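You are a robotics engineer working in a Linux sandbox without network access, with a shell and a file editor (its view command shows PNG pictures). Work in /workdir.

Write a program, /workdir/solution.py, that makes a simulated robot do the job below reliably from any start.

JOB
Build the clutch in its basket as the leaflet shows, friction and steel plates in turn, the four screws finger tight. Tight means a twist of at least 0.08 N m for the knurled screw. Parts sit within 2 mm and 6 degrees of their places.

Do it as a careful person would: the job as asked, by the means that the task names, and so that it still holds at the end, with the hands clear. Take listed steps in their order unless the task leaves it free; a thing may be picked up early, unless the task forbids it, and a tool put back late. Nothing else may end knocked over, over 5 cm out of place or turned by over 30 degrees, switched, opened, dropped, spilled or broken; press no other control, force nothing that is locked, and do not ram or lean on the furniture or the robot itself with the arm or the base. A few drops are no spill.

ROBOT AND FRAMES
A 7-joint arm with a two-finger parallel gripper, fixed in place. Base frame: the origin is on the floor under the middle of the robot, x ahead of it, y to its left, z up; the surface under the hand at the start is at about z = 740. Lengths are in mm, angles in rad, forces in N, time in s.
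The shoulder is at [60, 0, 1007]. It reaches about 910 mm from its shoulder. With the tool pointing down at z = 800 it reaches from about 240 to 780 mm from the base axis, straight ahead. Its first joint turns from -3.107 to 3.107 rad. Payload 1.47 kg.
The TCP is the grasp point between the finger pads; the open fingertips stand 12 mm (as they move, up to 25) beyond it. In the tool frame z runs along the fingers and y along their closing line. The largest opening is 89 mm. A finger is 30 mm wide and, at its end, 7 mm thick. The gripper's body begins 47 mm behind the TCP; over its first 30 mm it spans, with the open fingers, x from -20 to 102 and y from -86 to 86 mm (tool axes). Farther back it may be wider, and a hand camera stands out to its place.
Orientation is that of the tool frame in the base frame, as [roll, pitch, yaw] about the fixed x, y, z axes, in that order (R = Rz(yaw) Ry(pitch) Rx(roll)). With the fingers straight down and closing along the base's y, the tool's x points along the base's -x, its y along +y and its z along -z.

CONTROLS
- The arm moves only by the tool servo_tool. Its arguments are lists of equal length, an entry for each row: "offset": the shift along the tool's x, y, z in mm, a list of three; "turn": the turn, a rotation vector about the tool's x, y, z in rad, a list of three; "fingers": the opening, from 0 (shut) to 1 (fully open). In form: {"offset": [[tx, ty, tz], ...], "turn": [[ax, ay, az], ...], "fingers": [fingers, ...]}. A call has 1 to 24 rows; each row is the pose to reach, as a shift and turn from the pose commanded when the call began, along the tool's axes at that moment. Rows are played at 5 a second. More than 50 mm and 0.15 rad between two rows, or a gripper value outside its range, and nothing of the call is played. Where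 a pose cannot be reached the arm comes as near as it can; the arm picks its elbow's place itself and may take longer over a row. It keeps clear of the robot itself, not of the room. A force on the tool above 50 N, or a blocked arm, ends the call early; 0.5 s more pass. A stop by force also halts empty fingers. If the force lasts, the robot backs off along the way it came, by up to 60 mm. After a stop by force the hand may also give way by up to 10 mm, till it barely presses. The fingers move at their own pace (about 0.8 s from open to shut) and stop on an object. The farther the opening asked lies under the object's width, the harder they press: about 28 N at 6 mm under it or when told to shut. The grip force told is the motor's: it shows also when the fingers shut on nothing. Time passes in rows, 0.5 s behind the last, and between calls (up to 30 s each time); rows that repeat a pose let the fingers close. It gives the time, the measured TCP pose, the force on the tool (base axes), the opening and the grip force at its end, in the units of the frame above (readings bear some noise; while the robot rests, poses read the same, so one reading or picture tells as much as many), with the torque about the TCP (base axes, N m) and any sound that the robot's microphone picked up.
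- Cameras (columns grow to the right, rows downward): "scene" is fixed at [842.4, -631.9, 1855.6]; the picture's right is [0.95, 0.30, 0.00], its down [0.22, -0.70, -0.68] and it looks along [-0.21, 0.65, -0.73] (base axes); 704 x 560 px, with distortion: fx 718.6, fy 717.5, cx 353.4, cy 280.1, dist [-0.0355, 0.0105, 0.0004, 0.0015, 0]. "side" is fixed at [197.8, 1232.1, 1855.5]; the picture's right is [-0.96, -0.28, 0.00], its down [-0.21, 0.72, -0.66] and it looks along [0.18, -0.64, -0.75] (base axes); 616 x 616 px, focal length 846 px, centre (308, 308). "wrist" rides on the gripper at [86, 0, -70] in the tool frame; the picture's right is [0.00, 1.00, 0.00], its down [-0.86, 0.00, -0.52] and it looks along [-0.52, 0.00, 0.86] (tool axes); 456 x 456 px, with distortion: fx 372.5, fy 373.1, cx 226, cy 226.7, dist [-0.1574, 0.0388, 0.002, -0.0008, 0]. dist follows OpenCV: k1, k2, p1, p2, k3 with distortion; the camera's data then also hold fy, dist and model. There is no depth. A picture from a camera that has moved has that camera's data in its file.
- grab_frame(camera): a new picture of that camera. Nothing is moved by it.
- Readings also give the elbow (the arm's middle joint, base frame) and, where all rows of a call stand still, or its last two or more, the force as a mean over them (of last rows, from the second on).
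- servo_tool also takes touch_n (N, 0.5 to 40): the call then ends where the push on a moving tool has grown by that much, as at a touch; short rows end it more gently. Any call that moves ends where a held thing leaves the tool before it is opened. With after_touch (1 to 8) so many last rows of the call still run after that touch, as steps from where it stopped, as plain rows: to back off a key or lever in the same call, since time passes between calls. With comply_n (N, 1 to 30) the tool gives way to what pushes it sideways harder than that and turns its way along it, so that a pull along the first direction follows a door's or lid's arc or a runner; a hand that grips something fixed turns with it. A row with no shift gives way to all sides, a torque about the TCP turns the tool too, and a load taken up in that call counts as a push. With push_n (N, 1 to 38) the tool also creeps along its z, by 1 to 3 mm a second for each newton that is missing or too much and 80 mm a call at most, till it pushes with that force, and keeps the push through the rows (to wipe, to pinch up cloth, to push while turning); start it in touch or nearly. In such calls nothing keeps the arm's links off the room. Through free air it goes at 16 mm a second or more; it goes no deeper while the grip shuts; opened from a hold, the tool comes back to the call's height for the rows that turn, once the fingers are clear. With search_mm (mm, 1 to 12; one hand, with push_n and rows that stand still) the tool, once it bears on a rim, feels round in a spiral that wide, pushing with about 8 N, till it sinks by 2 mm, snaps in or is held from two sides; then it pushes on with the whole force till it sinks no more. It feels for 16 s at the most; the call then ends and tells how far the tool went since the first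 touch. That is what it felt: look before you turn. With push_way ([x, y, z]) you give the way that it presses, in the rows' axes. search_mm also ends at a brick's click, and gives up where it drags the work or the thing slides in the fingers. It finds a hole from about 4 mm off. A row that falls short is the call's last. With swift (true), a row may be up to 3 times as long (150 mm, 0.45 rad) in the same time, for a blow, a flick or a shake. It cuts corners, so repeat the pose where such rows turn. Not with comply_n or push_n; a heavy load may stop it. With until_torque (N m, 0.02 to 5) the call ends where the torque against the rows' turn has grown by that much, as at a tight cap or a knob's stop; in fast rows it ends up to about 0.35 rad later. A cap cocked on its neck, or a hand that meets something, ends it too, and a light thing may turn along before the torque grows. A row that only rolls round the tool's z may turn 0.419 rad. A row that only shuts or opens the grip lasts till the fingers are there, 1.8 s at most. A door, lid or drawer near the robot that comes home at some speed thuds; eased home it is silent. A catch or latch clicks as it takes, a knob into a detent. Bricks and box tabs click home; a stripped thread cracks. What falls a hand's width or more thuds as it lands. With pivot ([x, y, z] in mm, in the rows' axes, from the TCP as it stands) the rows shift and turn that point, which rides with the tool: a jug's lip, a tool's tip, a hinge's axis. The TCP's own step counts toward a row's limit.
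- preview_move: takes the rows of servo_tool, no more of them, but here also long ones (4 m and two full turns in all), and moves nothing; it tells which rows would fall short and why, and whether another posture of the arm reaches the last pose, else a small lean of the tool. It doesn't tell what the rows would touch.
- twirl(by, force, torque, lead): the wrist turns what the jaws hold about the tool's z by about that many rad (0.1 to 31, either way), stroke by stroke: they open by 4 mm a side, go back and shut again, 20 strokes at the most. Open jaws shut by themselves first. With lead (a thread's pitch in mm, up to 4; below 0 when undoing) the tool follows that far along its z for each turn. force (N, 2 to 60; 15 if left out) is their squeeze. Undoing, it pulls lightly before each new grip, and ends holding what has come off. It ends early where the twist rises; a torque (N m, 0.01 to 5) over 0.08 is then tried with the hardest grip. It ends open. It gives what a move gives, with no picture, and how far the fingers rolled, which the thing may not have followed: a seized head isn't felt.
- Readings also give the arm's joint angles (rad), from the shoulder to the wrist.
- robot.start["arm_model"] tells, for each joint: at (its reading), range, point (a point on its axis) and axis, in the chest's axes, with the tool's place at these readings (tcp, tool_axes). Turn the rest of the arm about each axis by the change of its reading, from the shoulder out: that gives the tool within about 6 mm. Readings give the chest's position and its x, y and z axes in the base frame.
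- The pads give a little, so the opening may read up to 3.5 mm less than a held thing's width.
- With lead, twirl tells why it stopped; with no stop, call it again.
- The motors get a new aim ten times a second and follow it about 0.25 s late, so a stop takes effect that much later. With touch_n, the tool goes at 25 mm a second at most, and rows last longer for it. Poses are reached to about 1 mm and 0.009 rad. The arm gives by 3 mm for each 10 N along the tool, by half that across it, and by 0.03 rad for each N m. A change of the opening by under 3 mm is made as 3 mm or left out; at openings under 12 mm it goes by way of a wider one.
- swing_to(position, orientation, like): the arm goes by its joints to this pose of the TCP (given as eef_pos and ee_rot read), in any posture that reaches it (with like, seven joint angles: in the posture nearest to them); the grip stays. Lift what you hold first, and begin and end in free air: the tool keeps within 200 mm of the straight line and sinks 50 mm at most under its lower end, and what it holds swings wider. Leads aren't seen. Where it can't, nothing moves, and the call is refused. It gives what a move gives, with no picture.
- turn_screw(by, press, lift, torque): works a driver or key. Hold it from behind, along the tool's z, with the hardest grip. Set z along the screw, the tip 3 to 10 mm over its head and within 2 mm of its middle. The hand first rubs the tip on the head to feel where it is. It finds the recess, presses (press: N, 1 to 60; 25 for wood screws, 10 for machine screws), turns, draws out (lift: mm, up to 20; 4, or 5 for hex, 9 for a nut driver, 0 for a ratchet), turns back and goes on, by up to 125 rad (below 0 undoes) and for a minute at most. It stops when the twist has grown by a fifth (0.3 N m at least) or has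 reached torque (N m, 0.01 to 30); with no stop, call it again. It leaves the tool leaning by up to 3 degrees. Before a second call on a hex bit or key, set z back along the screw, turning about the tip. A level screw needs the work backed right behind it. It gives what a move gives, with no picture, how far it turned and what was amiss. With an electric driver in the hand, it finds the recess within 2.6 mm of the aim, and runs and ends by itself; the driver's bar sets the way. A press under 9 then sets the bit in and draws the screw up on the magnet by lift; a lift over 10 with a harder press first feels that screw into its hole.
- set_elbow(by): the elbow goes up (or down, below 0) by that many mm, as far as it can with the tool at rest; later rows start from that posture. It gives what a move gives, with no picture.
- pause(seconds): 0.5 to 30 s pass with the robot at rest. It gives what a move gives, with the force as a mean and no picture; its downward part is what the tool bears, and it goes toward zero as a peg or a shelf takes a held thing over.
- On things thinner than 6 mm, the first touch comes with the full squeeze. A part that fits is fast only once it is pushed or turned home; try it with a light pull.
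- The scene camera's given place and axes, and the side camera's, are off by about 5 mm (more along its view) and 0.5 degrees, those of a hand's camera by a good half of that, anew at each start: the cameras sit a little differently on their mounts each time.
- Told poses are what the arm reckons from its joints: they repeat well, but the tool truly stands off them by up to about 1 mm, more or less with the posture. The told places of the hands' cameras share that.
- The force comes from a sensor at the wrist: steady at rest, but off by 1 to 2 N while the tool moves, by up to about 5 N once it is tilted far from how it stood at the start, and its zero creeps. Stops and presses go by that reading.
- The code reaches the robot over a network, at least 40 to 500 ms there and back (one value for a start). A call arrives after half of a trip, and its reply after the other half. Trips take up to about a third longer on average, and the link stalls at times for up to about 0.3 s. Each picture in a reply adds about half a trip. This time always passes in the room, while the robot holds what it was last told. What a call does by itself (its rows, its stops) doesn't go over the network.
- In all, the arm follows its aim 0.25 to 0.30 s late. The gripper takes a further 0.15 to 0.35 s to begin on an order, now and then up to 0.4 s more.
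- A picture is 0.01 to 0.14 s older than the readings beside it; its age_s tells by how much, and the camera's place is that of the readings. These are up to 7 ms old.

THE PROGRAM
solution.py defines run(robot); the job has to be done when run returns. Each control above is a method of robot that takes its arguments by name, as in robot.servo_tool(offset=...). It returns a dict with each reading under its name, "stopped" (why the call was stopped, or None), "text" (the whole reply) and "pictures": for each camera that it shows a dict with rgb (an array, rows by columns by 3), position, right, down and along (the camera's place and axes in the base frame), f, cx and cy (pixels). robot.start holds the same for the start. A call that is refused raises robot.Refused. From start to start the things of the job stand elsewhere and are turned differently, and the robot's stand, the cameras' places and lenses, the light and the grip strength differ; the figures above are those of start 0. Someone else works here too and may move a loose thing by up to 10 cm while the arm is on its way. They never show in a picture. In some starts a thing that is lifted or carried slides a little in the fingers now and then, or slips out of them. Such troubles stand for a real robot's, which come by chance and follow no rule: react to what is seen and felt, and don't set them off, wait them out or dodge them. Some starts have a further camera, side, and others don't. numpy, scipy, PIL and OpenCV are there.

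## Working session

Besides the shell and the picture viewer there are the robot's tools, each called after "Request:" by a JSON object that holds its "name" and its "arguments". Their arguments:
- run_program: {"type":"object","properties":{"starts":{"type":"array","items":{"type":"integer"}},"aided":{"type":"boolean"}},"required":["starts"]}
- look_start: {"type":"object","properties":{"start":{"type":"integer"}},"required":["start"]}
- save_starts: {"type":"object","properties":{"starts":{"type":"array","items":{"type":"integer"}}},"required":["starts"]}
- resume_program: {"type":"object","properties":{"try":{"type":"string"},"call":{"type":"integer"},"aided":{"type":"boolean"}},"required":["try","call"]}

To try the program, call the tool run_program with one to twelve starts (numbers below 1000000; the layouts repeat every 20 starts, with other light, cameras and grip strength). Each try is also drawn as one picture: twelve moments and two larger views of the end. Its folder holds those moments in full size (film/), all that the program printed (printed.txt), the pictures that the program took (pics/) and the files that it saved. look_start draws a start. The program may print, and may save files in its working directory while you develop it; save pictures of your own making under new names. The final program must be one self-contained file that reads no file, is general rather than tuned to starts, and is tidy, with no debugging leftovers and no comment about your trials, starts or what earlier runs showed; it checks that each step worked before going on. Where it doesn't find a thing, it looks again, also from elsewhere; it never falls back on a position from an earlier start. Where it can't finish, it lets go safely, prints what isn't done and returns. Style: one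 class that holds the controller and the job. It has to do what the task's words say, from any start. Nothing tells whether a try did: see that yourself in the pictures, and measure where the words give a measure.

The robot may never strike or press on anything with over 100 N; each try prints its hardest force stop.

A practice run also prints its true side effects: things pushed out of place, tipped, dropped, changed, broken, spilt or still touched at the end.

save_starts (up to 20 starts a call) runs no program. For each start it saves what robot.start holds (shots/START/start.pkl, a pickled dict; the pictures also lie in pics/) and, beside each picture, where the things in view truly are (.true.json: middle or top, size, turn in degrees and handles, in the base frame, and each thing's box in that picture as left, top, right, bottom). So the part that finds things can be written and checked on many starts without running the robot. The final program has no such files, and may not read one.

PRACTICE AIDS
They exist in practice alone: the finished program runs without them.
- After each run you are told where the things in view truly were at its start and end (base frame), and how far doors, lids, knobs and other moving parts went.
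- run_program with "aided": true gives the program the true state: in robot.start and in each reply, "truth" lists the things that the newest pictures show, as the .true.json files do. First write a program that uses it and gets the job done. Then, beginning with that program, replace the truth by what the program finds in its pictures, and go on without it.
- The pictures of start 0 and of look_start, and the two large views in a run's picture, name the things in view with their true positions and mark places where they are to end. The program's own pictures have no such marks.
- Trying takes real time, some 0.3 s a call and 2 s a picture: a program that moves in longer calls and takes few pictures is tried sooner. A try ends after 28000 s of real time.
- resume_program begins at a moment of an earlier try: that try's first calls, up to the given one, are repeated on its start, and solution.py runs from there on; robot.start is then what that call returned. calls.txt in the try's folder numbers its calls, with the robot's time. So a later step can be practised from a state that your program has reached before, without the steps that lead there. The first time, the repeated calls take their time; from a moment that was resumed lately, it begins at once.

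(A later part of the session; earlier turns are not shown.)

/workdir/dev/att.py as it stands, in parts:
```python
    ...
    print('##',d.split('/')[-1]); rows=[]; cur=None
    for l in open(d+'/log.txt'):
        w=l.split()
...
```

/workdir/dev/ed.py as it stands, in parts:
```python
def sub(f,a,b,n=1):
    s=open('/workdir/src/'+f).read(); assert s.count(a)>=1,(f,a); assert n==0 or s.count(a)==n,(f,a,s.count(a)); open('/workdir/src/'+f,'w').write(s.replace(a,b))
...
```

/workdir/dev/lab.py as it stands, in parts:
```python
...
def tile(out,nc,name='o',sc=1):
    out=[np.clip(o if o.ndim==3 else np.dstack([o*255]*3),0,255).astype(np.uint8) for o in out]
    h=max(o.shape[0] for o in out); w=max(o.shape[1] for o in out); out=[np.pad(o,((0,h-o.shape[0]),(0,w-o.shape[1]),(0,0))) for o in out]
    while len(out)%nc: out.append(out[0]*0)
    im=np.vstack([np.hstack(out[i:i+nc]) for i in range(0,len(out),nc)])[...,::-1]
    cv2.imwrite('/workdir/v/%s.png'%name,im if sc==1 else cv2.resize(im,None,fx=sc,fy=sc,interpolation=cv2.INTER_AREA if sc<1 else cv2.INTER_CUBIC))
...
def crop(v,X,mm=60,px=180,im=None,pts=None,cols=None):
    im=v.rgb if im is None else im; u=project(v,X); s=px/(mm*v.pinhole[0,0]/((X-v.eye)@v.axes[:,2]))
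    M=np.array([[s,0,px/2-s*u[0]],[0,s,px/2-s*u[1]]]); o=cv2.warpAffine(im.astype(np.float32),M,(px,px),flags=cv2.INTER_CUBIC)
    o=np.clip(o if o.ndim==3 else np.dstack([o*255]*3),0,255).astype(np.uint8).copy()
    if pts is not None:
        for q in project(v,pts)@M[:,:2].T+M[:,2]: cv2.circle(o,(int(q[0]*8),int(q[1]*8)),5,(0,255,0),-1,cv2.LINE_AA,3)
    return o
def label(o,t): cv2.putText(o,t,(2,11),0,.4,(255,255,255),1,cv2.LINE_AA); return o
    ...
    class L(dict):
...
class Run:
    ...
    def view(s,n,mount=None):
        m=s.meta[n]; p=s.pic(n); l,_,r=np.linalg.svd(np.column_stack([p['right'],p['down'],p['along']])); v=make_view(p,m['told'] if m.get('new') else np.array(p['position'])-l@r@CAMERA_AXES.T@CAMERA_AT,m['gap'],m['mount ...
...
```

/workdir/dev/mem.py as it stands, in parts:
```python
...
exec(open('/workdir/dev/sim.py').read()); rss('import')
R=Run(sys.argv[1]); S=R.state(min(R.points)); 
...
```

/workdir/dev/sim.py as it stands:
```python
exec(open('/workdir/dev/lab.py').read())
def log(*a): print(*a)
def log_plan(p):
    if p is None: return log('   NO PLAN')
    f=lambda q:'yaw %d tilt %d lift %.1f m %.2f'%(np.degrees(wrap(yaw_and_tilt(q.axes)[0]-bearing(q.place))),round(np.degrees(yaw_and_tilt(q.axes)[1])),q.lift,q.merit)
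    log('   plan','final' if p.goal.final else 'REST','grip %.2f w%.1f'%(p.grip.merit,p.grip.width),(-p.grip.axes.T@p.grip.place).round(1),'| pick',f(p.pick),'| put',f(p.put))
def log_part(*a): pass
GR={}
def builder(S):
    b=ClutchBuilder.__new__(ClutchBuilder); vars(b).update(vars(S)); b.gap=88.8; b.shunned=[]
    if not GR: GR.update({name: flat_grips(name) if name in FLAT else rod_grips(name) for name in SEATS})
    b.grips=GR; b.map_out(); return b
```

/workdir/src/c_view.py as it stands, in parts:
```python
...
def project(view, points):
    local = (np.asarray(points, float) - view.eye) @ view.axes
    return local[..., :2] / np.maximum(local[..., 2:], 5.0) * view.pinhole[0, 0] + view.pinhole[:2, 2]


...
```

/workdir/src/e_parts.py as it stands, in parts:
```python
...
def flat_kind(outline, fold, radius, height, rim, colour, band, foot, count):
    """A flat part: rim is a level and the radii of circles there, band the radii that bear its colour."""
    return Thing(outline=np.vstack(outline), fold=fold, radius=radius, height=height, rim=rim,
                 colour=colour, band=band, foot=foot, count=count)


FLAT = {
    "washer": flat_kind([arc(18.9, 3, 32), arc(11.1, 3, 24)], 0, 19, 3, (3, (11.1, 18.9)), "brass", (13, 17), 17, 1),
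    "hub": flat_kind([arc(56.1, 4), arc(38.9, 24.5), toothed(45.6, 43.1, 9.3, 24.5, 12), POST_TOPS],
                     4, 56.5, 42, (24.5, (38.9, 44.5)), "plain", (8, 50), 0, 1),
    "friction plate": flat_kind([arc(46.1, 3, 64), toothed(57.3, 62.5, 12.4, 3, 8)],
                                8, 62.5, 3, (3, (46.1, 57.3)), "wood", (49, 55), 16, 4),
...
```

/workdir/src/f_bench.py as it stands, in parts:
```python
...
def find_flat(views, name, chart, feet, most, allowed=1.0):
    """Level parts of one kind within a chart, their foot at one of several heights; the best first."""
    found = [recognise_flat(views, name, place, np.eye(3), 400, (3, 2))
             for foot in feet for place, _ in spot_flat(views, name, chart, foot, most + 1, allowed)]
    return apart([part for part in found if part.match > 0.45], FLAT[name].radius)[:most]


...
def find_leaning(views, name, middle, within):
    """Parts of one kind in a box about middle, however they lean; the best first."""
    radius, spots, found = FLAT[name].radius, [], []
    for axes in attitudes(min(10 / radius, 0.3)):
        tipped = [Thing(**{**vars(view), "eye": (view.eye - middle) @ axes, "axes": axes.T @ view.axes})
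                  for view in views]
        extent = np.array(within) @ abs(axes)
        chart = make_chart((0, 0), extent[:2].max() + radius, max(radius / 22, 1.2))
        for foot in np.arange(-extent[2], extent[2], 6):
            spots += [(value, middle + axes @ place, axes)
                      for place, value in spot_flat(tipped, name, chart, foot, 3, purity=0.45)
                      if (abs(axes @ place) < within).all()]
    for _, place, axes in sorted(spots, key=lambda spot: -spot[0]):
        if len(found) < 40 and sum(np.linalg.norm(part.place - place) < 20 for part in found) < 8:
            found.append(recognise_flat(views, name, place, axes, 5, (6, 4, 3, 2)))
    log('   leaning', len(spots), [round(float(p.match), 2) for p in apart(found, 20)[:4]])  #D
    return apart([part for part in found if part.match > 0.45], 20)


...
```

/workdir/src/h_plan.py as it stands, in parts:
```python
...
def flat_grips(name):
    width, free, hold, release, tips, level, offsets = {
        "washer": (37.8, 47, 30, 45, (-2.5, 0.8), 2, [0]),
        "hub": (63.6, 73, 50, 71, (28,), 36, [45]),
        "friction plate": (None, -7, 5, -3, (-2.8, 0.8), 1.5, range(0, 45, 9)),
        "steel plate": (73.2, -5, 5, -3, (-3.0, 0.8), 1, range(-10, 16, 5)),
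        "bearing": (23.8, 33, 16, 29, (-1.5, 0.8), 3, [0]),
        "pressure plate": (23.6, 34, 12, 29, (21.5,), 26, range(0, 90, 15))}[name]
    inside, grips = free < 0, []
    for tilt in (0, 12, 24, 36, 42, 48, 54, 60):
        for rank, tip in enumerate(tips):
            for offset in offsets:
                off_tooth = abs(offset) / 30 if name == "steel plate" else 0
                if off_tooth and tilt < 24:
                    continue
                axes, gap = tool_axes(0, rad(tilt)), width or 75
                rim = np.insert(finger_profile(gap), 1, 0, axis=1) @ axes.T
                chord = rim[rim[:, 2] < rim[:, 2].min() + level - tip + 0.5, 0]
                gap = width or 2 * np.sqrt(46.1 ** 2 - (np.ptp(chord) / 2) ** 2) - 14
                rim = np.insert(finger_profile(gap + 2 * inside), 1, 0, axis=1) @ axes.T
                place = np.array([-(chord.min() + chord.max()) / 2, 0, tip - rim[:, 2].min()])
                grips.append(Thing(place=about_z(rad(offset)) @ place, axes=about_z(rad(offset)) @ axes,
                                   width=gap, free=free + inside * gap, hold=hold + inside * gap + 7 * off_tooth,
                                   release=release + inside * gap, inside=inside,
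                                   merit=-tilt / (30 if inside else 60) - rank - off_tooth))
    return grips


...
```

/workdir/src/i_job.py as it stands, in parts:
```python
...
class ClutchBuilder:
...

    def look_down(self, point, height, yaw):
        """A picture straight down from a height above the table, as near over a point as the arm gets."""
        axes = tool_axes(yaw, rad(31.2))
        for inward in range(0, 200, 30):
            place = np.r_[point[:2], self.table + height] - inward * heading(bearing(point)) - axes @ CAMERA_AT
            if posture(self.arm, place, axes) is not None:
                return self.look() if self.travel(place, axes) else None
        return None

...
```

```bash
cd /workdir && cat > dev/drops.py <<'EOF'
exec(open('/workdir/dev/sim.py').read())
out=[]
for d in sorted(glob.glob('runs/'+sys.argv[1]+'*')):
    R=Run(d[5:]); L=open(d+'/log.txt').read().split('\n'); row=[]
    for i,l in enumerate(L):
        if 'DROP' in l:
            n=int(l.split()[0]); name=l.split('DROP ')[1].split(' [')[0]; T=eval(L[i+1][L[i+1].index('['):]) if 'landed' in L[i+1] else []
            end=next((j for j in range(i,len(L)) if '   inspect' in L[j]),None); tries=sum('==' in x for x in L[i:end])
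            row.append('%s@%d t%s %s%d'%(name[:4],n,max([t[1] for t in T],default='?'),'ok' if end else 'FAIL',tries))
            if not end or tries>2:
                ns=[k for k in sorted(R.meta) if k>n and R.meta[k]['who'][0]=='look_down'][:4]
                X=np.array(max(T,key=lambda t:t[1])[0]) if T else np.r_[[float(x) for x in l.split('[')[1][:-1].split()][:2],760]
                v=min((R.view(k) for k in ns),key=lambda v:np.linalg.norm(project(v,X)-[250,170])); out.append(label(crop(v,X,220,260),'%s:%d'%(d[-2:],n)))
    print(d[-2:],' | '.join(row))
tile(out,6)
EOF
python3 dev/drops.py 038_; for s in 60 61; do tac runs/038_start$s/log.txt | grep -v "lumps\|reg \|==\|flat \[" | head -7 | tac | cut -c1-150; done
```

```text
60 wash@207 t29 ok1 | hub@297 t9 ok1 | fric@377 t0 ok3 | stee@489 t13 ok3 | bear@1048 t165 FAIL19
61 wash@175 t161 ok1 | hub@264 t? ok1 | fric@342 t8 ok1 | stee@453 t0 ok3 | bear@1004 t? FAIL19
63 wash@170 t180 ok4 | hub@320 t? FAIL1
64 wash@180 t4 ok1 | hub@264 t5 ok1 | fric@352 t6 ok1 | stee@447 t36 ok2 | bear@827 t0 ok5 | pres@939 t0 ok1
66 wash@171 t90 FAIL1
67 wash@168 t180 ok1 | hub@252 t? ok1 | fric@337 t0 ok2 | stee@481 t0 ok1 | bear@820 t0 ok3 | pres@913 t0 ok1
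1495    last look [ 0.14 -0.8   0.  ] 0.38
1502    picked -0.6 16.9 23.8 [0.2, 0.0, -1.8] 0.7 
1510    leaning 128 [0.51]
1510 fit bearing [365.  205.4 741.9] [-0.04  0.45  0.89] 0.51 
1510    plan final grip -1.60 w23.8 [-13.5   0.   25.2] | pick yaw 53 tilt 9 lift 2.3 m 0.49 | put yaw -79 tilt 36 lift 16.4 m 0.45
1514    last look [ 0.63  0.11 -0.  ] 0.3
1521    picked 0.7 16.4 23.8 [0.7, -0.1, 0.2] 2.1 
1274    NO PLAN
1330 survey 18 4 namespace(place=array([597.23, 528.01]), yaw=0.7270399399988919)
1338 fit bearing [665.3 137.6 745. ] [-0.  0.  1.] 0.75 | true-est [0.7 0.4 1. ] tilt 19
1338    NO PLAN
1345    leaning 202 [0.96]
1345 fit bearing [665.  137.3 745.7] [-0.23  0.24  0.94] 0.96 | true-est [1.  0.7 0.3] tilt 19
1345    NO PLAN
```

View /workdir/v/o.png

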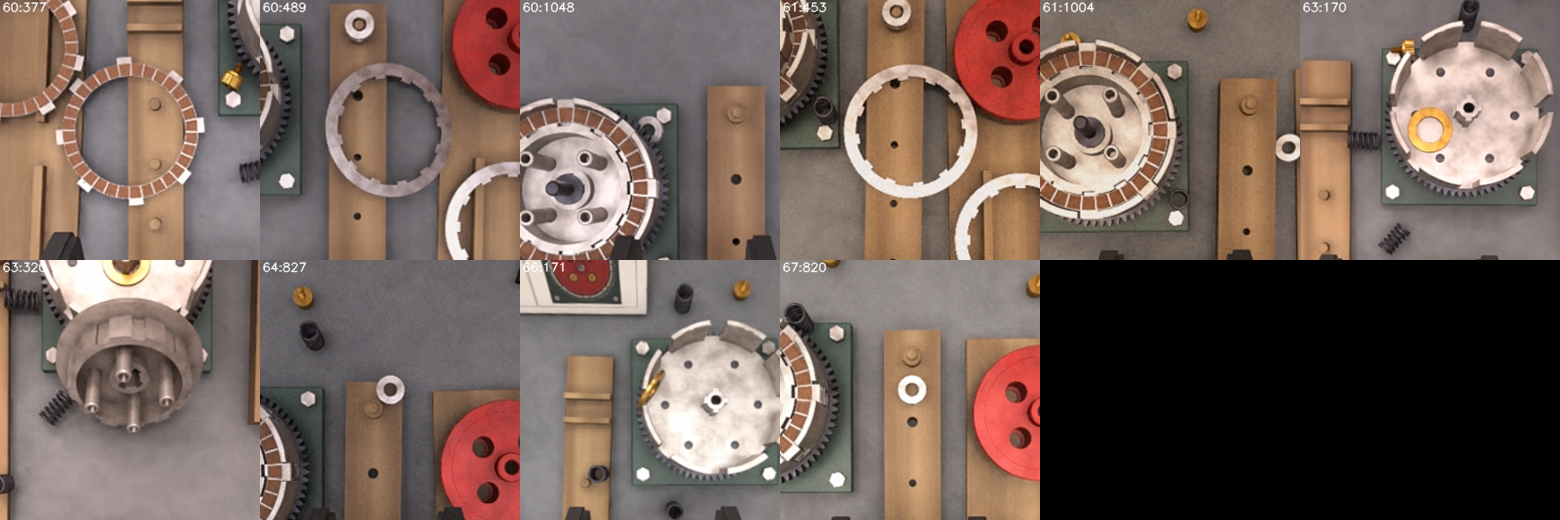

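```bash
cd /workdir && cat > /tmp/e.py <<'EOF'
exec(open('dev/ed.py').read())
sub('e_parts.py','''    """A flat part: rim is a level and the radii of circles there, band the radii that bear its colour."""
    return Thing(outline=np.vstack(outline), fold=fold, radius=radius, height=height, rim=rim,
                 colour=colour, band=band, foot=foot, count=count)
''','''    """A flat part: rim is a level and the radii of circles there, band the radii that bear its colour.

    Plain rings (fold 0) are easily mistaken, so they have to match better than toothed parts."""
    return Thing(outline=np.vstack(outline), fold=fold, radius=radius, height=height, rim=rim,
                 colour=colour, band=band, foot=foot, count=count, least=0.45 if fold else 0.58)
''')
sub('f_bench.py','if part.match > 0.45], FLAT[name].radius)','if part.match > FLAT[name].least], FLAT[name].radius)')
sub('f_bench.py','if part.match > 0.45], 20)','if part.match > FLAT[name].least], 20)')
sub('h_plan.py','"bearing": (23.8, 33, 16, 29, (-1.5, 0.8), 3, [0])','"bearing": (23.8, 33, 16, 29, (-1.5, 0.8, 1.9), 3, [0])')
EOF
python3 /tmp/e.py; for f in runs/026_start20 runs/028_start27 runs/028_start28 runs/028_start43 runs/028_start44; do echo $f; grep -B7 "LOST" $f/log.txt | grep "fit\|picked\|left the\|LOST" | cut -c1-110; done; cat runs/03[2568]_*/log.txt | grep -h "  flat \[('washe" | python3 -c "
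import sys,collections
D=collections.defaultdict(list)
for l in sys.stdin:
    for n,m in eval(l[l.index('['):]): D[n].append(m)
print({k:(min(v),sorted(v)[len(v)//2]) for k,v in D.items()})"
```

```text
runs/026_start20
 523 fit steel plate [908.3 109.4 754.3] [-0.  0.  1.] 0.78 | true-est [-0.3  0.6  2.7] tilt 0
 537    picked -0.2 82.4 73.2 [0.3, 0.3, -1.8] 0.1 
 543    LOST at [902.7 108.  769.8]
runs/028_start27
1225 fit screw [865.4 162.  749.3] [ 0.38  0.12 -0.92] 0.71 
1238    picked 0.2 4.8 4.9 [0.1, 1.7, 0.3] 26.4 
1241 ! swing_to the held thing left the tool; the commanded pose is now the measured one
1243    LOST at [866.52 163.9  826.07]
runs/028_start28
1237 fit screw [559.9  -2.9 750.4] [ 0.  0. -1.] 0.73 
1248    picked -0.0 4.8 4.9 [-0.2, -0.5, -0.2] 23.4 
1250 ! servo_tool stopped in row 2: the held thing left the tool; the commanded pose is now the measured one
1254    LOST at [559.21  -3.43 775.32]
runs/028_start43
 976 fit screw [572.4 130.7 749.6] [ 0.  0. -1.] 0.66 
 990    picked -0.5 4.8 4.9 [0.2, 0.8, -2.4] 21.7 
 992 ! servo_tool stopped in row 2: the held thing left the tool; the commanded pose is now the measured one
 996    LOST at [572.22 128.97 776.25]
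runs/028_start44
 928 fit screw [552.8 314.3 758.3] [ 0.44  0.9  -0.  ] 0.7 
 939    picked 0.1 4.8 4.9 [0.2, 0.9, 0.7] 19.1 
 941 ! servo_tool stopped in row 3: the held thing left the tool; the commanded pose is now the measured one
 946    LOST at [554.25 312.08 768.46]
1545 fit screw [548.4 318.7 758.6] [ 0.39  0.92 -0.  ] 0.45 
1556    picked -0.0 4.4 4.9 [-0.1, 1.2, 0.7] 18.8 
1557 ! servo_tool stopped in row 4: the held thing left the tool; the commanded pose is now the measured one
1563    LOST at [549.98 313.77 761.17]
{'washe': (0.88, 0.94), 'hub': (0.55, 0.64), 'frict': (0.58, 0.71), 'steel': (0.62, 0.72), 'beari': (0.76, 0.96), 'press': (0.88, 0.91)}
```

```bash
cd /workdir; ls; wc -l src/*; cat dev/mk.py
```

```text
dev
pics
runs
shots
solution.py
src
src_v0
src_v1
src_v2
src_v3
src_v4
start0
v
    77 src/a_head.py
    57 src/b_arm.py
   120 src/c_view.py
   151 src/d_edges.py
    91 src/e_parts.py
   130 src/f_bench.py
   292 src/g_rods.py
   257 src/h_plan.py
   785 src/i_job.py
  1960 total
"""mk.py final | mk.py [touch=1] [stop=N] [from=RUN:CALL]"""
import sys,glob,re,pickle,zlib,base64
src=''.join(open(f).read() for f in sorted(glob.glob('/workdir/src/*.py')))
if 'final' in sys.argv:
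    out=[]
    for l in src.split('\n'):
        if l.endswith('#D'): continue
        out.append(l[1:-5] if l.endswith('#D1') else l)
    src='\n'.join(out)
else:
    o=dict(a.split('=') for a in sys.argv[1:]); state,call='',0
    if 'from' in o:
        r,call=o['from'].split(':'); call=int(call); P=pickle.load(open(glob.glob('/workdir/runs/'+r+'*/dev.pkl')[0],'rb'))['points']
        state=base64.b64encode(zlib.compress(P[call])).decode()
    src+=open('/workdir/dev/hook.py').read()+'DROP=%r\nSEED=%s\n'%(o.get('drop',''),o.get('seed',0))+'VERBOSE=%s\nTOUCH=%s\nSTOP_AT=%s\nCALL0=%d\nSTATE=%r\n'%(o.get('v',0),o.get('touch',0),o.get('stop',0),call,state)
compile(src,'s','exec'); open('/workdir/solution.py','w').write(src); print(len(src.split('\n')),'lines')
```

```bash
cd /workdir; cat src/i_job.py | head -520
```

```text
# ---------------------------------------------------------------- the job

TABLE = 740.0
ORDER = (["washer", "hub"] + ["friction plate", "steel plate"] * 3
         + ["friction plate", "pin", "bearing", "pressure plate"] + ["spring"] * 4 + ["screw"] * 4)
# The height of each part's seat above the table, how far above it the part may be let go,
# and how well its edges and its colour have to show there.
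SEATS = {"washer": (45, 14, 0.55, 0.3), "hub": (48, 8, 0.5, 0.4), "friction plate": (52, 27, 0.36, 0.12),
         "steel plate": (52, 27, 0.33, 0.6), "pin": (72, 9, 0.45, 0), "bearing": (68, 22, 0.42, 0.5),
         "pressure plate": (57, 12, 0.55, 0.5), "spring": (74, 17, 0.57, 0), "screw": (95, 0.1, 0.6, 0)}
PLATES = ("friction plate", "steel plate")
SCREW_HOME = 89.5
PITCH = 1.0
TIGHT = 0.14
# The edges by which a rod is known once it is built in.
CROWNS = {"pin": np.vstack([arc(4.8, 23, 20), arc(11, -4, 28)]),
          "spring": np.vstack([arc(8.3, 14.5, 28), arc(6.2, 14.5, 20)]),
          "screw": np.vstack([arc(7.7, 10.5, 36), RECESS])}


class ClutchBuilder:
    """Finds the parts with the wrist camera and builds them in, one by one, checking each."""

    def __init__(self, robot):
        self.robot, self.arm, self.held = robot, arm_from(robot.start), None
        self.note(robot.start)
        self.opening = self.gap
        self.mount, self.grey, self.table = np.zeros(6), None, TABLE
        self.basket = self.facing = self.leaflet = self.overview = self.terrain = None
        self.blocks, self.loose, self.built, self.shunned, self.surveys, self.tight = [], [], [], [], 0, 0
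        self.grips = {name: flat_grips(name) if name in FLAT else rod_grips(name) for name in SEATS}

    # ------------------------------------------------------------ moving

    def note(self, reply):
        """Takes in a reply; tells whether the call ran to its end."""
        self.reply, self.gap = reply, reply["finger_gap"]
        self.place, self.joints = np.array(reply["eef_pos"], float), np.array(reply["joint angles"], float)
        self.axes = Rotation.from_euler("xyz", reply["ee_rot"]).as_matrix()
        if reply["stopped"] and self.held:
            self.held.stops.append(self.place + self.axes @ self.held.place)
        return not reply["stopped"]

    def play(self, offsets, turns, **options):
        fingers = [float(np.clip(self.opening / FULL_GAP, 0, 1))] * len(offsets)
        return self.note(self.robot.servo_tool(offset=np.asarray(offsets, float).tolist(), fingers=fingers,
                                               turn=np.asarray(turns, float).tolist(), **options))

    def move(self, place, axes=None, step=40, **options):
        """Moves the tool in a straight line."""
        axes = self.axes if axes is None else axes
        offset, turn = self.axes.T @ (place - self.place), turn_between(self.axes, axes)
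        count = min(int(max(np.linalg.norm(offset) / step, np.linalg.norm(turn) / 0.12)) + 1, 23)
        shares = np.minimum(np.arange(1, count + 2) / count, 1)[:, None]
        return self.play(shares * offset, shares * turn, **options)

    def align(self, place, axes):
        """Moves to a pose in free air and corrects what the arm missed."""
        for _ in range(3):
            self.move(place, axes)
            if np.linalg.norm((self.place - place) * [1, 1, 0.3]) < 0.35:
                break

    def grip(self, opening):
        self.opening = opening
        self.play(np.zeros((2, 3)), np.zeros((2, 3)))

    def creep(self, place, axes, step):
        """Moves on until the tool is there or truly touches something."""
        free = self.reply["wrist_force"][2]
        for _ in range(3):
            if self.move(place, axes, step, touch_n=4):
                return True
            if self.place[2] - place[2] < 1 or self.reply["wrist_force"][2] - free > 1.5:
                break
        return False

    def lower(self, place, axes, first):
        """Goes straight down to a pose, with care from first mm above it; tells how far it fell short."""
        if self.place[2] > place[2] + first + 8:
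            self.align(np.r_[place[:2], self.place[2]], axes)
            self.creep(place + first * UP, axes, 6)
        if not self.reply["stopped"]:
            self.align(np.r_[place[:2], self.place[2]], axes)
            self.creep(place, axes, 2)
        return self.place[2] - place[2]

    def clearance(self, places, axes):
        """For each pose, the room under the hand and what it holds."""
        hand = hand_points(self.gap)
        points = [hand.close[::9], hand.sparse[::2]] + (part_solids(self.held) if self.held else [])
        return -sinking(self.terrain.wide, self.terrain.chart, np.vstack(points), np.array(places), np.array(axes))

    def above(self, place, axes, least=0):
        """A place straight above, clear of everything around as far as the arm reaches."""
        lift = max(least, 14 - self.clearance([place], [axes])[0])
        while lift > 25 and posture(self.arm, place + lift * UP, axes) is None:
            lift = max(lift - 8, 25)
        return place + lift * UP

    def rise(self, least=0):
        place = self.above(self.place, self.axes, least)
        if place[2] > self.place[2] + 3:
            self.move(place, step=25)

    def stop_at(self, place, axes):
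        joints = posture(self.arm, place, axes)
        return None if joints is None else Thing(place=place, axes=axes, joints=joints)

    def stop_with(self, joints):
        place, axes = forward(self.arm, joints)[:2]
        return Thing(place=place, axes=axes, joints=joints)

    def is_clear(self, start, end):
        poses = [forward(self.arm, start.joints + share * (end.joints - start.joints))[:2]
                 for share in np.linspace(0, 1, 8 + int(14 * abs(end.joints - start.joints).max()))]
        room = self.clearance(*zip(*poses))
        return room.min() > min(8, room[0] - 1.5, room[-1] - 1.5)

    def stops_over(self, end):
        """Stops above another one that have a clear way to it, the nearest first."""
        inward = heading(bearing(end.place))
        stops = [self.stop_at(end.place - min(back, max(reach(end.place) - 380, 0)) * inward + up * UP, end.axes)
                 for back, up in ((0, 50), (50, 50), (0, 110), (100, 100), (100, 180), (170, 180))]
        stops += [self.stop_with(end.joints - raised * np.eye(7)[1]) for raised in (0.15, 0.3, 0.45)]
        stops = [stop for stop in stops if stop and self.is_clear(end, stop)]
        return sorted(stops, key=lambda stop: np.linalg.norm(stop.place - end.place))

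    def route_to(self, goal):
        """The stops of the most direct clear way to a goal; none if there is no such way."""
        here = Thing(place=self.place, axes=self.axes, joints=self.joints)
        if self.is_clear(here, goal):
            return [goal]
        starts, ends = [here] + self.stops_over(here), [goal] + self.stops_over(goal)
        for i, j in sorted(np.ndindex(len(starts), len(ends)), key=sum)[1:]:
            if self.is_clear(starts[i], ends[j]):
                return [starts[i]] * (i > 0) + [ends[j]] * (j > 0) + [goal]
        return []

    def steer(self, stop):
        """Follows the joints' way to a stop in small steps of the tool."""
        count = int(abs(stop.joints - self.joints).sum() / 0.11) + 1
        steps = [self.stop_with(joints) for joints in np.linspace(self.joints, stop.joints, count + 1)[1:]]
        for rows in np.array_split(steps, count // 18 + 1):
            if not self.play([self.axes.T @ (row.place - self.place) for row in [*rows, rows[-1]]],
                             [turn_between(self.axes, row.axes) for row in [*rows, rows[-1]]]):
                return False
        log('   steered', count, self.place - stop.place, self.joints - stop.joints)  #D
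        return self.move(stop.place, stop.axes) and np.linalg.norm(self.place - stop.place) < 5

    def swing(self, stop):
        """Swings by the joints, in halves where the tool would stray far from the straight line."""
        middle = self.stop_with((self.joints + stop.joints) / 2)
        if (np.linalg.norm(middle.place - (self.place + stop.place) / 2) > 110
                or middle.place[2] < min(self.place[2], stop.place[2]) - 25):
            return self.swing(middle) and self.swing(stop)
        try:
            return self.note(self.robot.swing_to(position=stop.place.tolist(), orientation=angles_of(stop.axes),
                                                 like=stop.joints.tolist()))
        except self.robot.Refused:
            log('REFUSED', self.place, stop.place, self.joints, stop.joints, DEV.why)  #D
            return bool(self.held) and self.steer(stop)

    def travel(self, place, axes):
        """Swings to a pose in free air by a clear way; tells whether it got there."""
        goal = self.stop_at(place, axes)
        if goal is None:
            return False
        self.rise()
        route = self.route_to(goal)
        if not route: log('NO ROUTE', self.place, place)  #D
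        return bool(route) and all(self.swing(stop) for stop in route)

    # ------------------------------------------------------------ looking

    def look(self):
        self.note(self.robot.pause(seconds=0.5))
        picture = self.robot.grab_frame(camera="wrist")["pictures"]["wrist"]
        view = make_view(picture, self.place, self.gap, self.mount)
        if self.grey is None:
            self.grey = table_grey(view)
        paint(view, self.grey)
        keep_view(self, view)  #D
        return view

    def told(self, view, place, axes):
        """A tool pose, measured in the newest view, as the arm's own readings have it."""
        turn = self.axes @ view.tool.T
        return self.place + turn @ (place - view.place), turn @ axes

    def look_down(self, point, height, yaw):
        """A picture straight down from a height above the table, as near over a point as the arm gets."""
        axes = tool_axes(yaw, rad(31.2))
        for inward in range(0, 200, 30):
            place = np.r_[point[:2], self.table + height] - inward * heading(bearing(point)) - axes @ CAMERA_AT
            if posture(self.arm, place, axes) is not None:
                return self.look() if self.travel(place, axes) else None
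        return None

    def study(self, point, count, distance=105):
        """Close pictures of a point from several sides, as little hidden as can be."""
        options = []
        for yaw in bearing(point) + rad(np.arange(-150, 151, 30)):
            for tilt in (-0.25, 0, 0.3, 0.6, 0.9, 1.15):
                axes = tool_axes(yaw, tilt)
                places = point - np.array([[distance], [distance + 35], [distance + 80]]) * axes[:, 2]
                for place in places[self.clearance(places, [axes] * 3) > 14][:1]:
                    eye = place + axes @ CAMERA_AT
                    slant = np.arccos(unit(eye - point)[2])
                    merit = (-2 * hidden_share(self.terrain, point, eye) - np.linalg.norm(eye - point) / 150
                             - 1.5 * max(0.42 - slant, slant - 0.7, 0) - 0.1 * abs(tilt)
                             - 0.08 * abs(wrap(yaw - yaw_and_tilt(self.axes)[0])))
                    options.append(Thing(place=place, axes=axes, sight=unit(eye - point), merit=merit,
                                         yaw=yaw - bearing(point)))
        chosen, views = [], []
        while options and len(chosen) < count + 3:
            spread = lambda option: min([0.7] + [np.linalg.norm(option.sight - other.sight) for other in chosen])
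            options.sort(key=lambda option: option.merit + 2.5 * spread(option))
            best = options.pop()
            if posture(self.arm, best.place, best.axes) is not None:
                chosen.append(best)
        chosen[:count] = sorted(chosen[:count], key=lambda option: option.yaw, reverse=bool(self.joints[6] < 0))
        for option in chosen:
            if len(views) < count and self.travel(option.place, option.axes):
                views.append(self.look())
        return views

    def study_basket(self, point, count, distance=105):
        views = [self.register(view) for view in self.study(np.r_[point[:2], self.table + 85], count, distance)]
        if not views:
            raise RuntimeError("the camera cannot be brought over the basket")
        return views

    def register(self, view):
        """Corrects a view's place by the basket and the large parts in it."""
        outlines = [carried(np.vstack([WALL, BASE]), self.basket.place, self.basket.axes)]
        for part in self.built:
            if part.name in ("hub", "pressure plate"):
                outlines.append(carried(POST_TOPS if part.name == "hub" else FLAT[part.name].outline,
                                        part.place, part.axes))
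        outline, centre = np.vstack(outlines), self.basket.place + 76 * UP
        shown = mask_out(view, [np.vstack(part_solids(self.in_hand(view)))] if self.held else [])
        sight = rays(view, project(view, centre) + best_shift(shown, outline, 9))
        fits = [fit_outline([shown], moved(outline, -centre), first, np.eye(3), lean=1e4, height=0.5, spin=50,
                            stages=(4, 2, 1.5))
                for first in (centre, view.eye + np.linalg.norm(centre - view.eye) * sight)]
        fit = max(fits, key=lambda fit: fit.match - 0.01 * np.linalg.norm(fit.place - centre))
        log('   reg', fit.place - centre, round(np.degrees(turn_between(np.eye(3), fit.axes)[2]), 2), round(fit.match, 2))  #D
        if fit.match > 0.2:
            view.place, view.tool = centre + fit.axes.T @ (view.place - fit.place), fit.axes.T @ view.tool
            set_mount(view, self.mount)
        return view

    # ------------------------------------------------------------ the bench

    def map_out(self, without=None):
        """Draws up what stands on the table."""
        wall = Thing(place=(self.basket.place + 170 * heading(self.facing))[:2], yaw=self.facing)
        solids = basket_solids(self.basket) + leaflet_solids(self.leaflet or wall, self.table)
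        solids += sum(map(block_solids, self.blocks), [])
        solids += sum((part_solids(part) for part in self.loose + self.built if part is not without), [])
        self.terrain = make_terrain(self.basket.place, self.table, solids)

    def find_basket(self):
        """Finds the basket from high up, then measures it and the camera's mount from close by."""
        scene = self.robot.start["pictures"]["scene"]
        eye, along = np.array(scene["position"]), np.array(scene["along"])
        middle = eye + along * (TABLE - eye[2]) / along[2]
        self.terrain = make_terrain(middle, TABLE + 85, [])
        for yaw in bearing(middle) + np.array([0, 0.45, -0.45]):
            self.overview = self.look_down(SHOULDER + (reach(middle) + 40) * heading(yaw), 550, yaw)
            for place in spot_basket(self.overview, TABLE) if self.overview else []:
                views = []
                for side, distance, tilt in ((0, 120, 0.6), (-1.75, 100, 0), (0, 130, 0), (1.75, 100, 0)):
                    for more in (0, 0.25, 0.5):
                        axes = tool_axes(bearing(place) + side * (1 - more), tilt + more)
                        if self.travel(place + 50 * UP - (distance + 40 * more) * axes[:, 2], axes):
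                            views.append(self.look())
                            break
                if len(views) < 3:
                    continue
                pose, mount, quality = calibrate(views + [self.overview], place)
                log('basket', pose, mount, round(quality, 2))  #D
                if quality > 0.6:
                    self.basket, self.mount, self.table = Thing(place=pose[:3], axes=about_z(pose[3])), mount, pose[2]
                    self.facing = bearing(pose) + wrap(pose[3] - bearing(pose), np.pi / 2)
                    return self.map_out()
        raise RuntimeError("the basket was not found")

    def feel_height(self):
        """Touches the top of the shaft, so that the heights in pictures agree with the fingertips."""
        axes = tool_axes(bearing(self.basket.place), 0)
        place = self.basket.place + (65 + tip_length(3)) * UP
        if self.travel(place + 50 * UP, axes):
            self.grip(3)
            place, axes = self.told(self.look(), place, axes)
            self.lower(place - 4 * UP, axes, 12)
            self.move(self.place - UP)
            error = self.place[2] - place[2]
            log('touch', round(error, 2), self.reply['wrist_force'])  #D
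            if abs(error) < 3:
                self.mount[2] -= error
                self.table = self.basket.place[2] = self.table + error
            self.rise(45)
            self.grip(FULL_GAP)

    def on_bench(self, chart):
        """Where in a chart a loose thing may lie: not off the table's front edge, nor under the leaflet."""
        points, ahead = chart_points(chart), heading(self.facing)[:2]
        corners = [posed([slab(*block.half, 0)], block)[0][:, :2] @ ahead for block in self.blocks]
        front = np.min(corners) if corners else self.basket.place[:2] @ ahead - 300
        allowed = (points @ ahead > front - 50) & (np.linalg.norm(points - SHOULDER[:2], axis=2) < 920)
        if self.leaflet:
            offsets = (points - self.leaflet.place) @ about_z(self.leaflet.yaw)[:2, :2]
            allowed &= (offsets[..., 0] < 0) | (abs(offsets[..., 1]) > 215)
        return allowed

    def missing(self, *names):
        return sum(ORDER.count(name) - sum(part.name == name for part in self.built + self.loose) for name in names)

    def survey(self):
        """Looks over the whole bench, each time from other places than before."""
        rows, turn = [((-150, 50), 0), ((-230, -60, 110), 0.4), ((-200, -20, 150), -0.4)][self.surveys % 3]
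        across = np.arange(-360, 361, 180) if self.surveys % 3 == 0 else np.arange(-450, 451, 180)
        self.surveys += 1
        views = [self.look_down(self.basket.place + about_z(self.facing) @ [depth, side * (-1) ** (row + 1), 0],
                                360, self.facing + turn) for row, depth in enumerate(rows) for side in across]
        views = [view for view in views if view]
        self.blocks = max(find_blocks(views, self.basket.place, self.facing), self.blocks, key=len)
        self.leaflet = self.leaflet or find_leaflet(views + [self.overview], self.basket.place, self.facing)
        log('survey', len(views), len(self.blocks), self.leaflet)  #D
        self.search(views, make_chart(self.basket.place, 600, 1.25))

    def look_about(self, place):
        """Looks for what is missing around a place."""
        log('look about', place)  #D
        views = [self.look_down(place + 70 * heading(self.facing + side), 330, self.facing + wrap(side, np.pi))
                 for side in (-1.2, 0, 1.2, np.pi)]
        views, chart = [view for view in views if view], make_chart(place, 230, 1.25)
        for name in FLAT:
            if views and self.missing(name) > 0:
                found = self.new_ones(find_leaning(views, name, np.r_[place[:2], self.table + 40], (100, 100, 45)))
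                self.loose += [part for part in found if self.on_bench(chart)[cell_of(chart, part.place)]][:1]
        self.search(views, chart)

    def search(self, views, chart):
        """Adds to the list of loose parts the missing ones that these pictures show."""
        if not views:
            return
        allowed = self.on_bench(chart) & (np.linalg.norm(chart_points(chart) - self.basket.place[:2], axis=2) > 64)
        for name, kind in FLAT.items():
            for feet in ([kind.foot], {0, 6, 12, 20} - {kind.foot}):
                if self.missing(name) > 0:
                    found = find_flat(views, name, chart, [self.table + foot for foot in feet], kind.count, allowed)
                    self.loose += self.new_ones(found)[:self.missing(name)]
        washers = sum((part_solids(part) for part in self.loose if part.name == "washer"), [])
        views = [blank_out(view, washers) for view in views]
        lumps = self.new_ones(lump for colour in ("steel", "brass")
                              for lump in spot_rods(views, chart, self.table, colour, allowed))
        log('  flat', [(p.name[:5], round(float(p.match), 2)) for p in self.loose if p.name in FLAT], '\n  lumps', [(p.name[0], *p.place.round().astype(int), round(p.match, 2)) for p in lumps])  #D
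        self.loose += [lump for lump in lumps if lump.match > 0.8]
        for lump in lumps:
            self.strike(lump)
            if self.missing(*(name for name, kind in ROD.items() if kind.colour == lump.name)) > 0:
                self.measure(lump)
        self.map_out()

    def new_ones(self, finds):
        """The finds that are not just parts already known."""
        return [find for find in finds if not any(is_same(find, part) for part in self.loose + self.built)]

    def strike(self, part):
        self.loose = [other for other in self.loose if other is not part]

    def measure(self, rough):
        """Replaces a loose part, or a lump that may be one, by what close pictures show there."""
        self.strike(rough)
        self.map_out()
        if rough.name in FLAT:
            views = self.study(rough.place + FLAT[rough.name].rim[0] * rough.axes[:, 2], 2, 120)
            part = views and self.flat_near(views, rough)
        else:
            names = [name for name, kind in ROD.items() if rough.name in (name, kind.colour)]
            views = self.study(rough.place, 3)
            part = views and fit_rod(views, names, rough.place, self.table)
        if part: log_part(self, 'fit', part)  #D
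        if not part or part.match < 0.4:
            return None
        part.failures = rough.failures
        self.loose = [other for other in self.loose if np.linalg.norm(other.place - part.place) > 8] + [part]
        return part

    def flat_near(self, views, rough):
        """The flat part near a rough one; unless it has lain undisturbed, it may lean."""
        found = find_flat(views, rough.name, make_chart(rough.place, 100, 1.0), [rough.place[2]], 2)
        found = [part for part in found if not any(is_same(part, other) for other in self.loose)]
        if not found or rough.failures or rough.axes[2, 2] < 0.999:
            least = found[0].match + 0.04 if found else 0
            found = [part for part in find_leaning(views, rough.name, rough.place, (18, 18, 18))
                     if part.match > least] + found
        return found and found[0]

    def look_inside(self, name):
        """Looks for a part that lies in or on the basket."""
        views = self.study_basket(self.basket.place, 3, 130)
        chart = make_chart(self.basket.place, 130, 1.0)
        if name in FLAT:
            found = find_flat(views, name, chart, self.table + np.arange(45, 100, 5), 1)
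            found = found or find_leaning(views, name, self.basket.place + 70 * UP, (50, 50, 30))
            self.loose += [part for part in found if part.place[2] > self.table + 35][:1]
            log('look inside', [(p.place, p.match) for p in self.loose if p.name == name])  #D
            return
        known = sum((part_solids(part) for part in self.built if part.name in ROD), [])
        inside = np.linalg.norm(chart_points(chart) - self.basket.place[:2], axis=2) < 66
        views = [blank_out(view, known) for view in views]
        for lump in spot_rods(views, chart, self.table + 62, ROD[name].colour, inside)[:3]:
            log('look inside', lump.place, lump.match)  #D
            if self.missing(name) > 0:
                self.measure(Thing(name=name, place=lump.place, failures=0))

    def locate(self, name):
        """The next part of a kind, measured from close by."""
        for _ in range(7):
            rough = min((part for part in self.loose if part.name == name), default=None,
                        key=lambda part: (part.failures, -part.match))
            if rough is None:
                self.survey()
            elif part := self.measure(rough):
                return part
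            else:
                self.look_about(rough.place)
            if self.missing(name) > 0 and (rough is None or np.linalg.norm(rough.place - self.basket.place) < 170):
                self.look_inside(name)
        raise RuntimeError(f"no {name} was found")

    # ------------------------------------------------------------ handling

    def seat_for(self, name):
        """Where the next part of a kind belongs."""
        height, slack = SEATS[name][:2]
        hub = next((part for part in self.built if part.name == "hub"), self.basket)
        guide = self.basket if name == "friction plate" else hub
        axes, place = about_z(np.arctan2(guide.axes[1, 0], guide.axes[0, 0])), guide.place
        if name in PLATES:
            stack = sum(FLAT[part.name].height for part in self.built if part.name in PLATES)
            height, slack = height + stack, slack - stack
        elif name in ("pin", "bearing"):
            place = self.basket.place
        elif name in ("spring", "screw"):
            posts = [place + 27 * axes @ heading(rad(45 + 90 * k)) for k in range(4)]
            place = max((post for post in posts if not any(
                part.name == name and np.linalg.norm((part.place - post)[:2]) < 10 for part in self.built)), key=reach)
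        seat = Thing(name=name, place=np.r_[place[:2], self.table + height], axes=axes, slack=slack, cost=0, final=True)
        seat.poses = like_poses(seat)
        return seat

    def rests_for(self, part):
        """Poses on a free patch of the table in which a rod can be laid down for a new grip."""
        chart = self.terrain.chart
        offsets = (chart_points(chart) - self.basket.place[:2]) @ about_z(self.facing)[:2, :2]
        free = (self.terrain.heights[0] < self.table + 1) & self.on_bench(chart) & (offsets[..., 0] < 0)
        room = np.minimum(cv2.distanceTransform(free.astype(np.uint8), cv2.DIST_L2, 5), 60)
        spot = peaks_of(room - 0.1 * np.linalg.norm(offsets - [-150, 0], axis=2), chart, -1e3, 50, 1)[0][0]
        rests = []
        on_end = {"spring": [(90, 1.5)], "screw": [(-90, 3.5)]}.get(part.name, [])
        for rise, cost in [(0, 1.5), (-10, 1.7), (-20, 2)] + on_end:
            axis = np.cos(rad(rise)) * heading(0) + np.sin(rad(rise)) * UP
            poses = like_poses(Thing(name=part.name, axes=rod_axes(axis)))
            if abs(rise) < 90:
                poses = np.vstack([about_z(bearing(spot) + rad(side * yaw)) @ poses
                                   for yaw in (75, 100, 125, 150) for side in (1, -1)])
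            rests.append(Thing(place=np.r_[spot, self.table + underside(ROD[part.name], axis)], poses=poses,
                               slack=1.0, cost=cost, final=False))
        return rests

    def in_hand(self, view):
        held = self.held
        return Thing(name=held.name, place=view.place + view.tool @ held.place, axes=view.tool @ held.axes)

    def plan(self, part, seat=None, leeway=0.0):
        """The best move of a part to its seat, or else to a rest; the fingertips may touch leeway mm early."""
        self.map_out(without=part)
        scene = Thing(arm=self.arm, terrain=self.terrain, shunned=self.shunned, unreached=set(), leeway=leeway)
        grips = self.grips[part.name]
        plan = seat and plan_move(scene, part, grips, [seat])
        if plan or part.name not in ROD:
            return plan
        rests = self.rests_for(part)
        plans = (plan_move(scene, *way, rests) for way in [(part, grips), *awkward_ways(part, grips)])
        return next(filter(None, plans), None)

    def pick(self, part, plan):
        """Takes a part, after a last look at it from above the grip."""
        grip, place, axes = plan.grip, plan.pick.place, plan.pick.axes
        others = self.terrain
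        self.map_out()
        if not self.travel(self.above(place, axes, 50), axes):
            return False
        self.grip(grip.free)
        view = self.look()
        if part.name in FLAT or hidden_share(others, part.place, view.eye) < 0.3:
            seen = refit_level(view, part)
            log('   last look', seen.place - part.place, round(float(seen.match), 2))  #D
            if seen.match > 0.3 and np.linalg.norm(seen.place - part.place) < 3:
                place = place + seen.place - part.place
            elif part.failures < 3:
                return False
        place, axes = self.told(view, place, axes)
        short = self.lower(place, axes, 12)
        there = short < plan.pick.lift + (2.8 if grip.inside else 1.5)
        if there:
            self.grip(grip.hold)
        log('   picked', round(short, 1), self.gap, round(grip.width, 1), self.reply['wrist_force'], self.reply['grasp_force'], (self.reply['stopped'] or '')[:60])  #D
        if not there or not grip.inside and not -3.5 < self.gap - grip.width < 1.5:
            self.grip(grip.free)
            self.rise(30)
            return False
        self.held = Thing(name=part.name, place=-grip.axes.T @ grip.place - short * axes[2], axes=grip.axes.T,
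```

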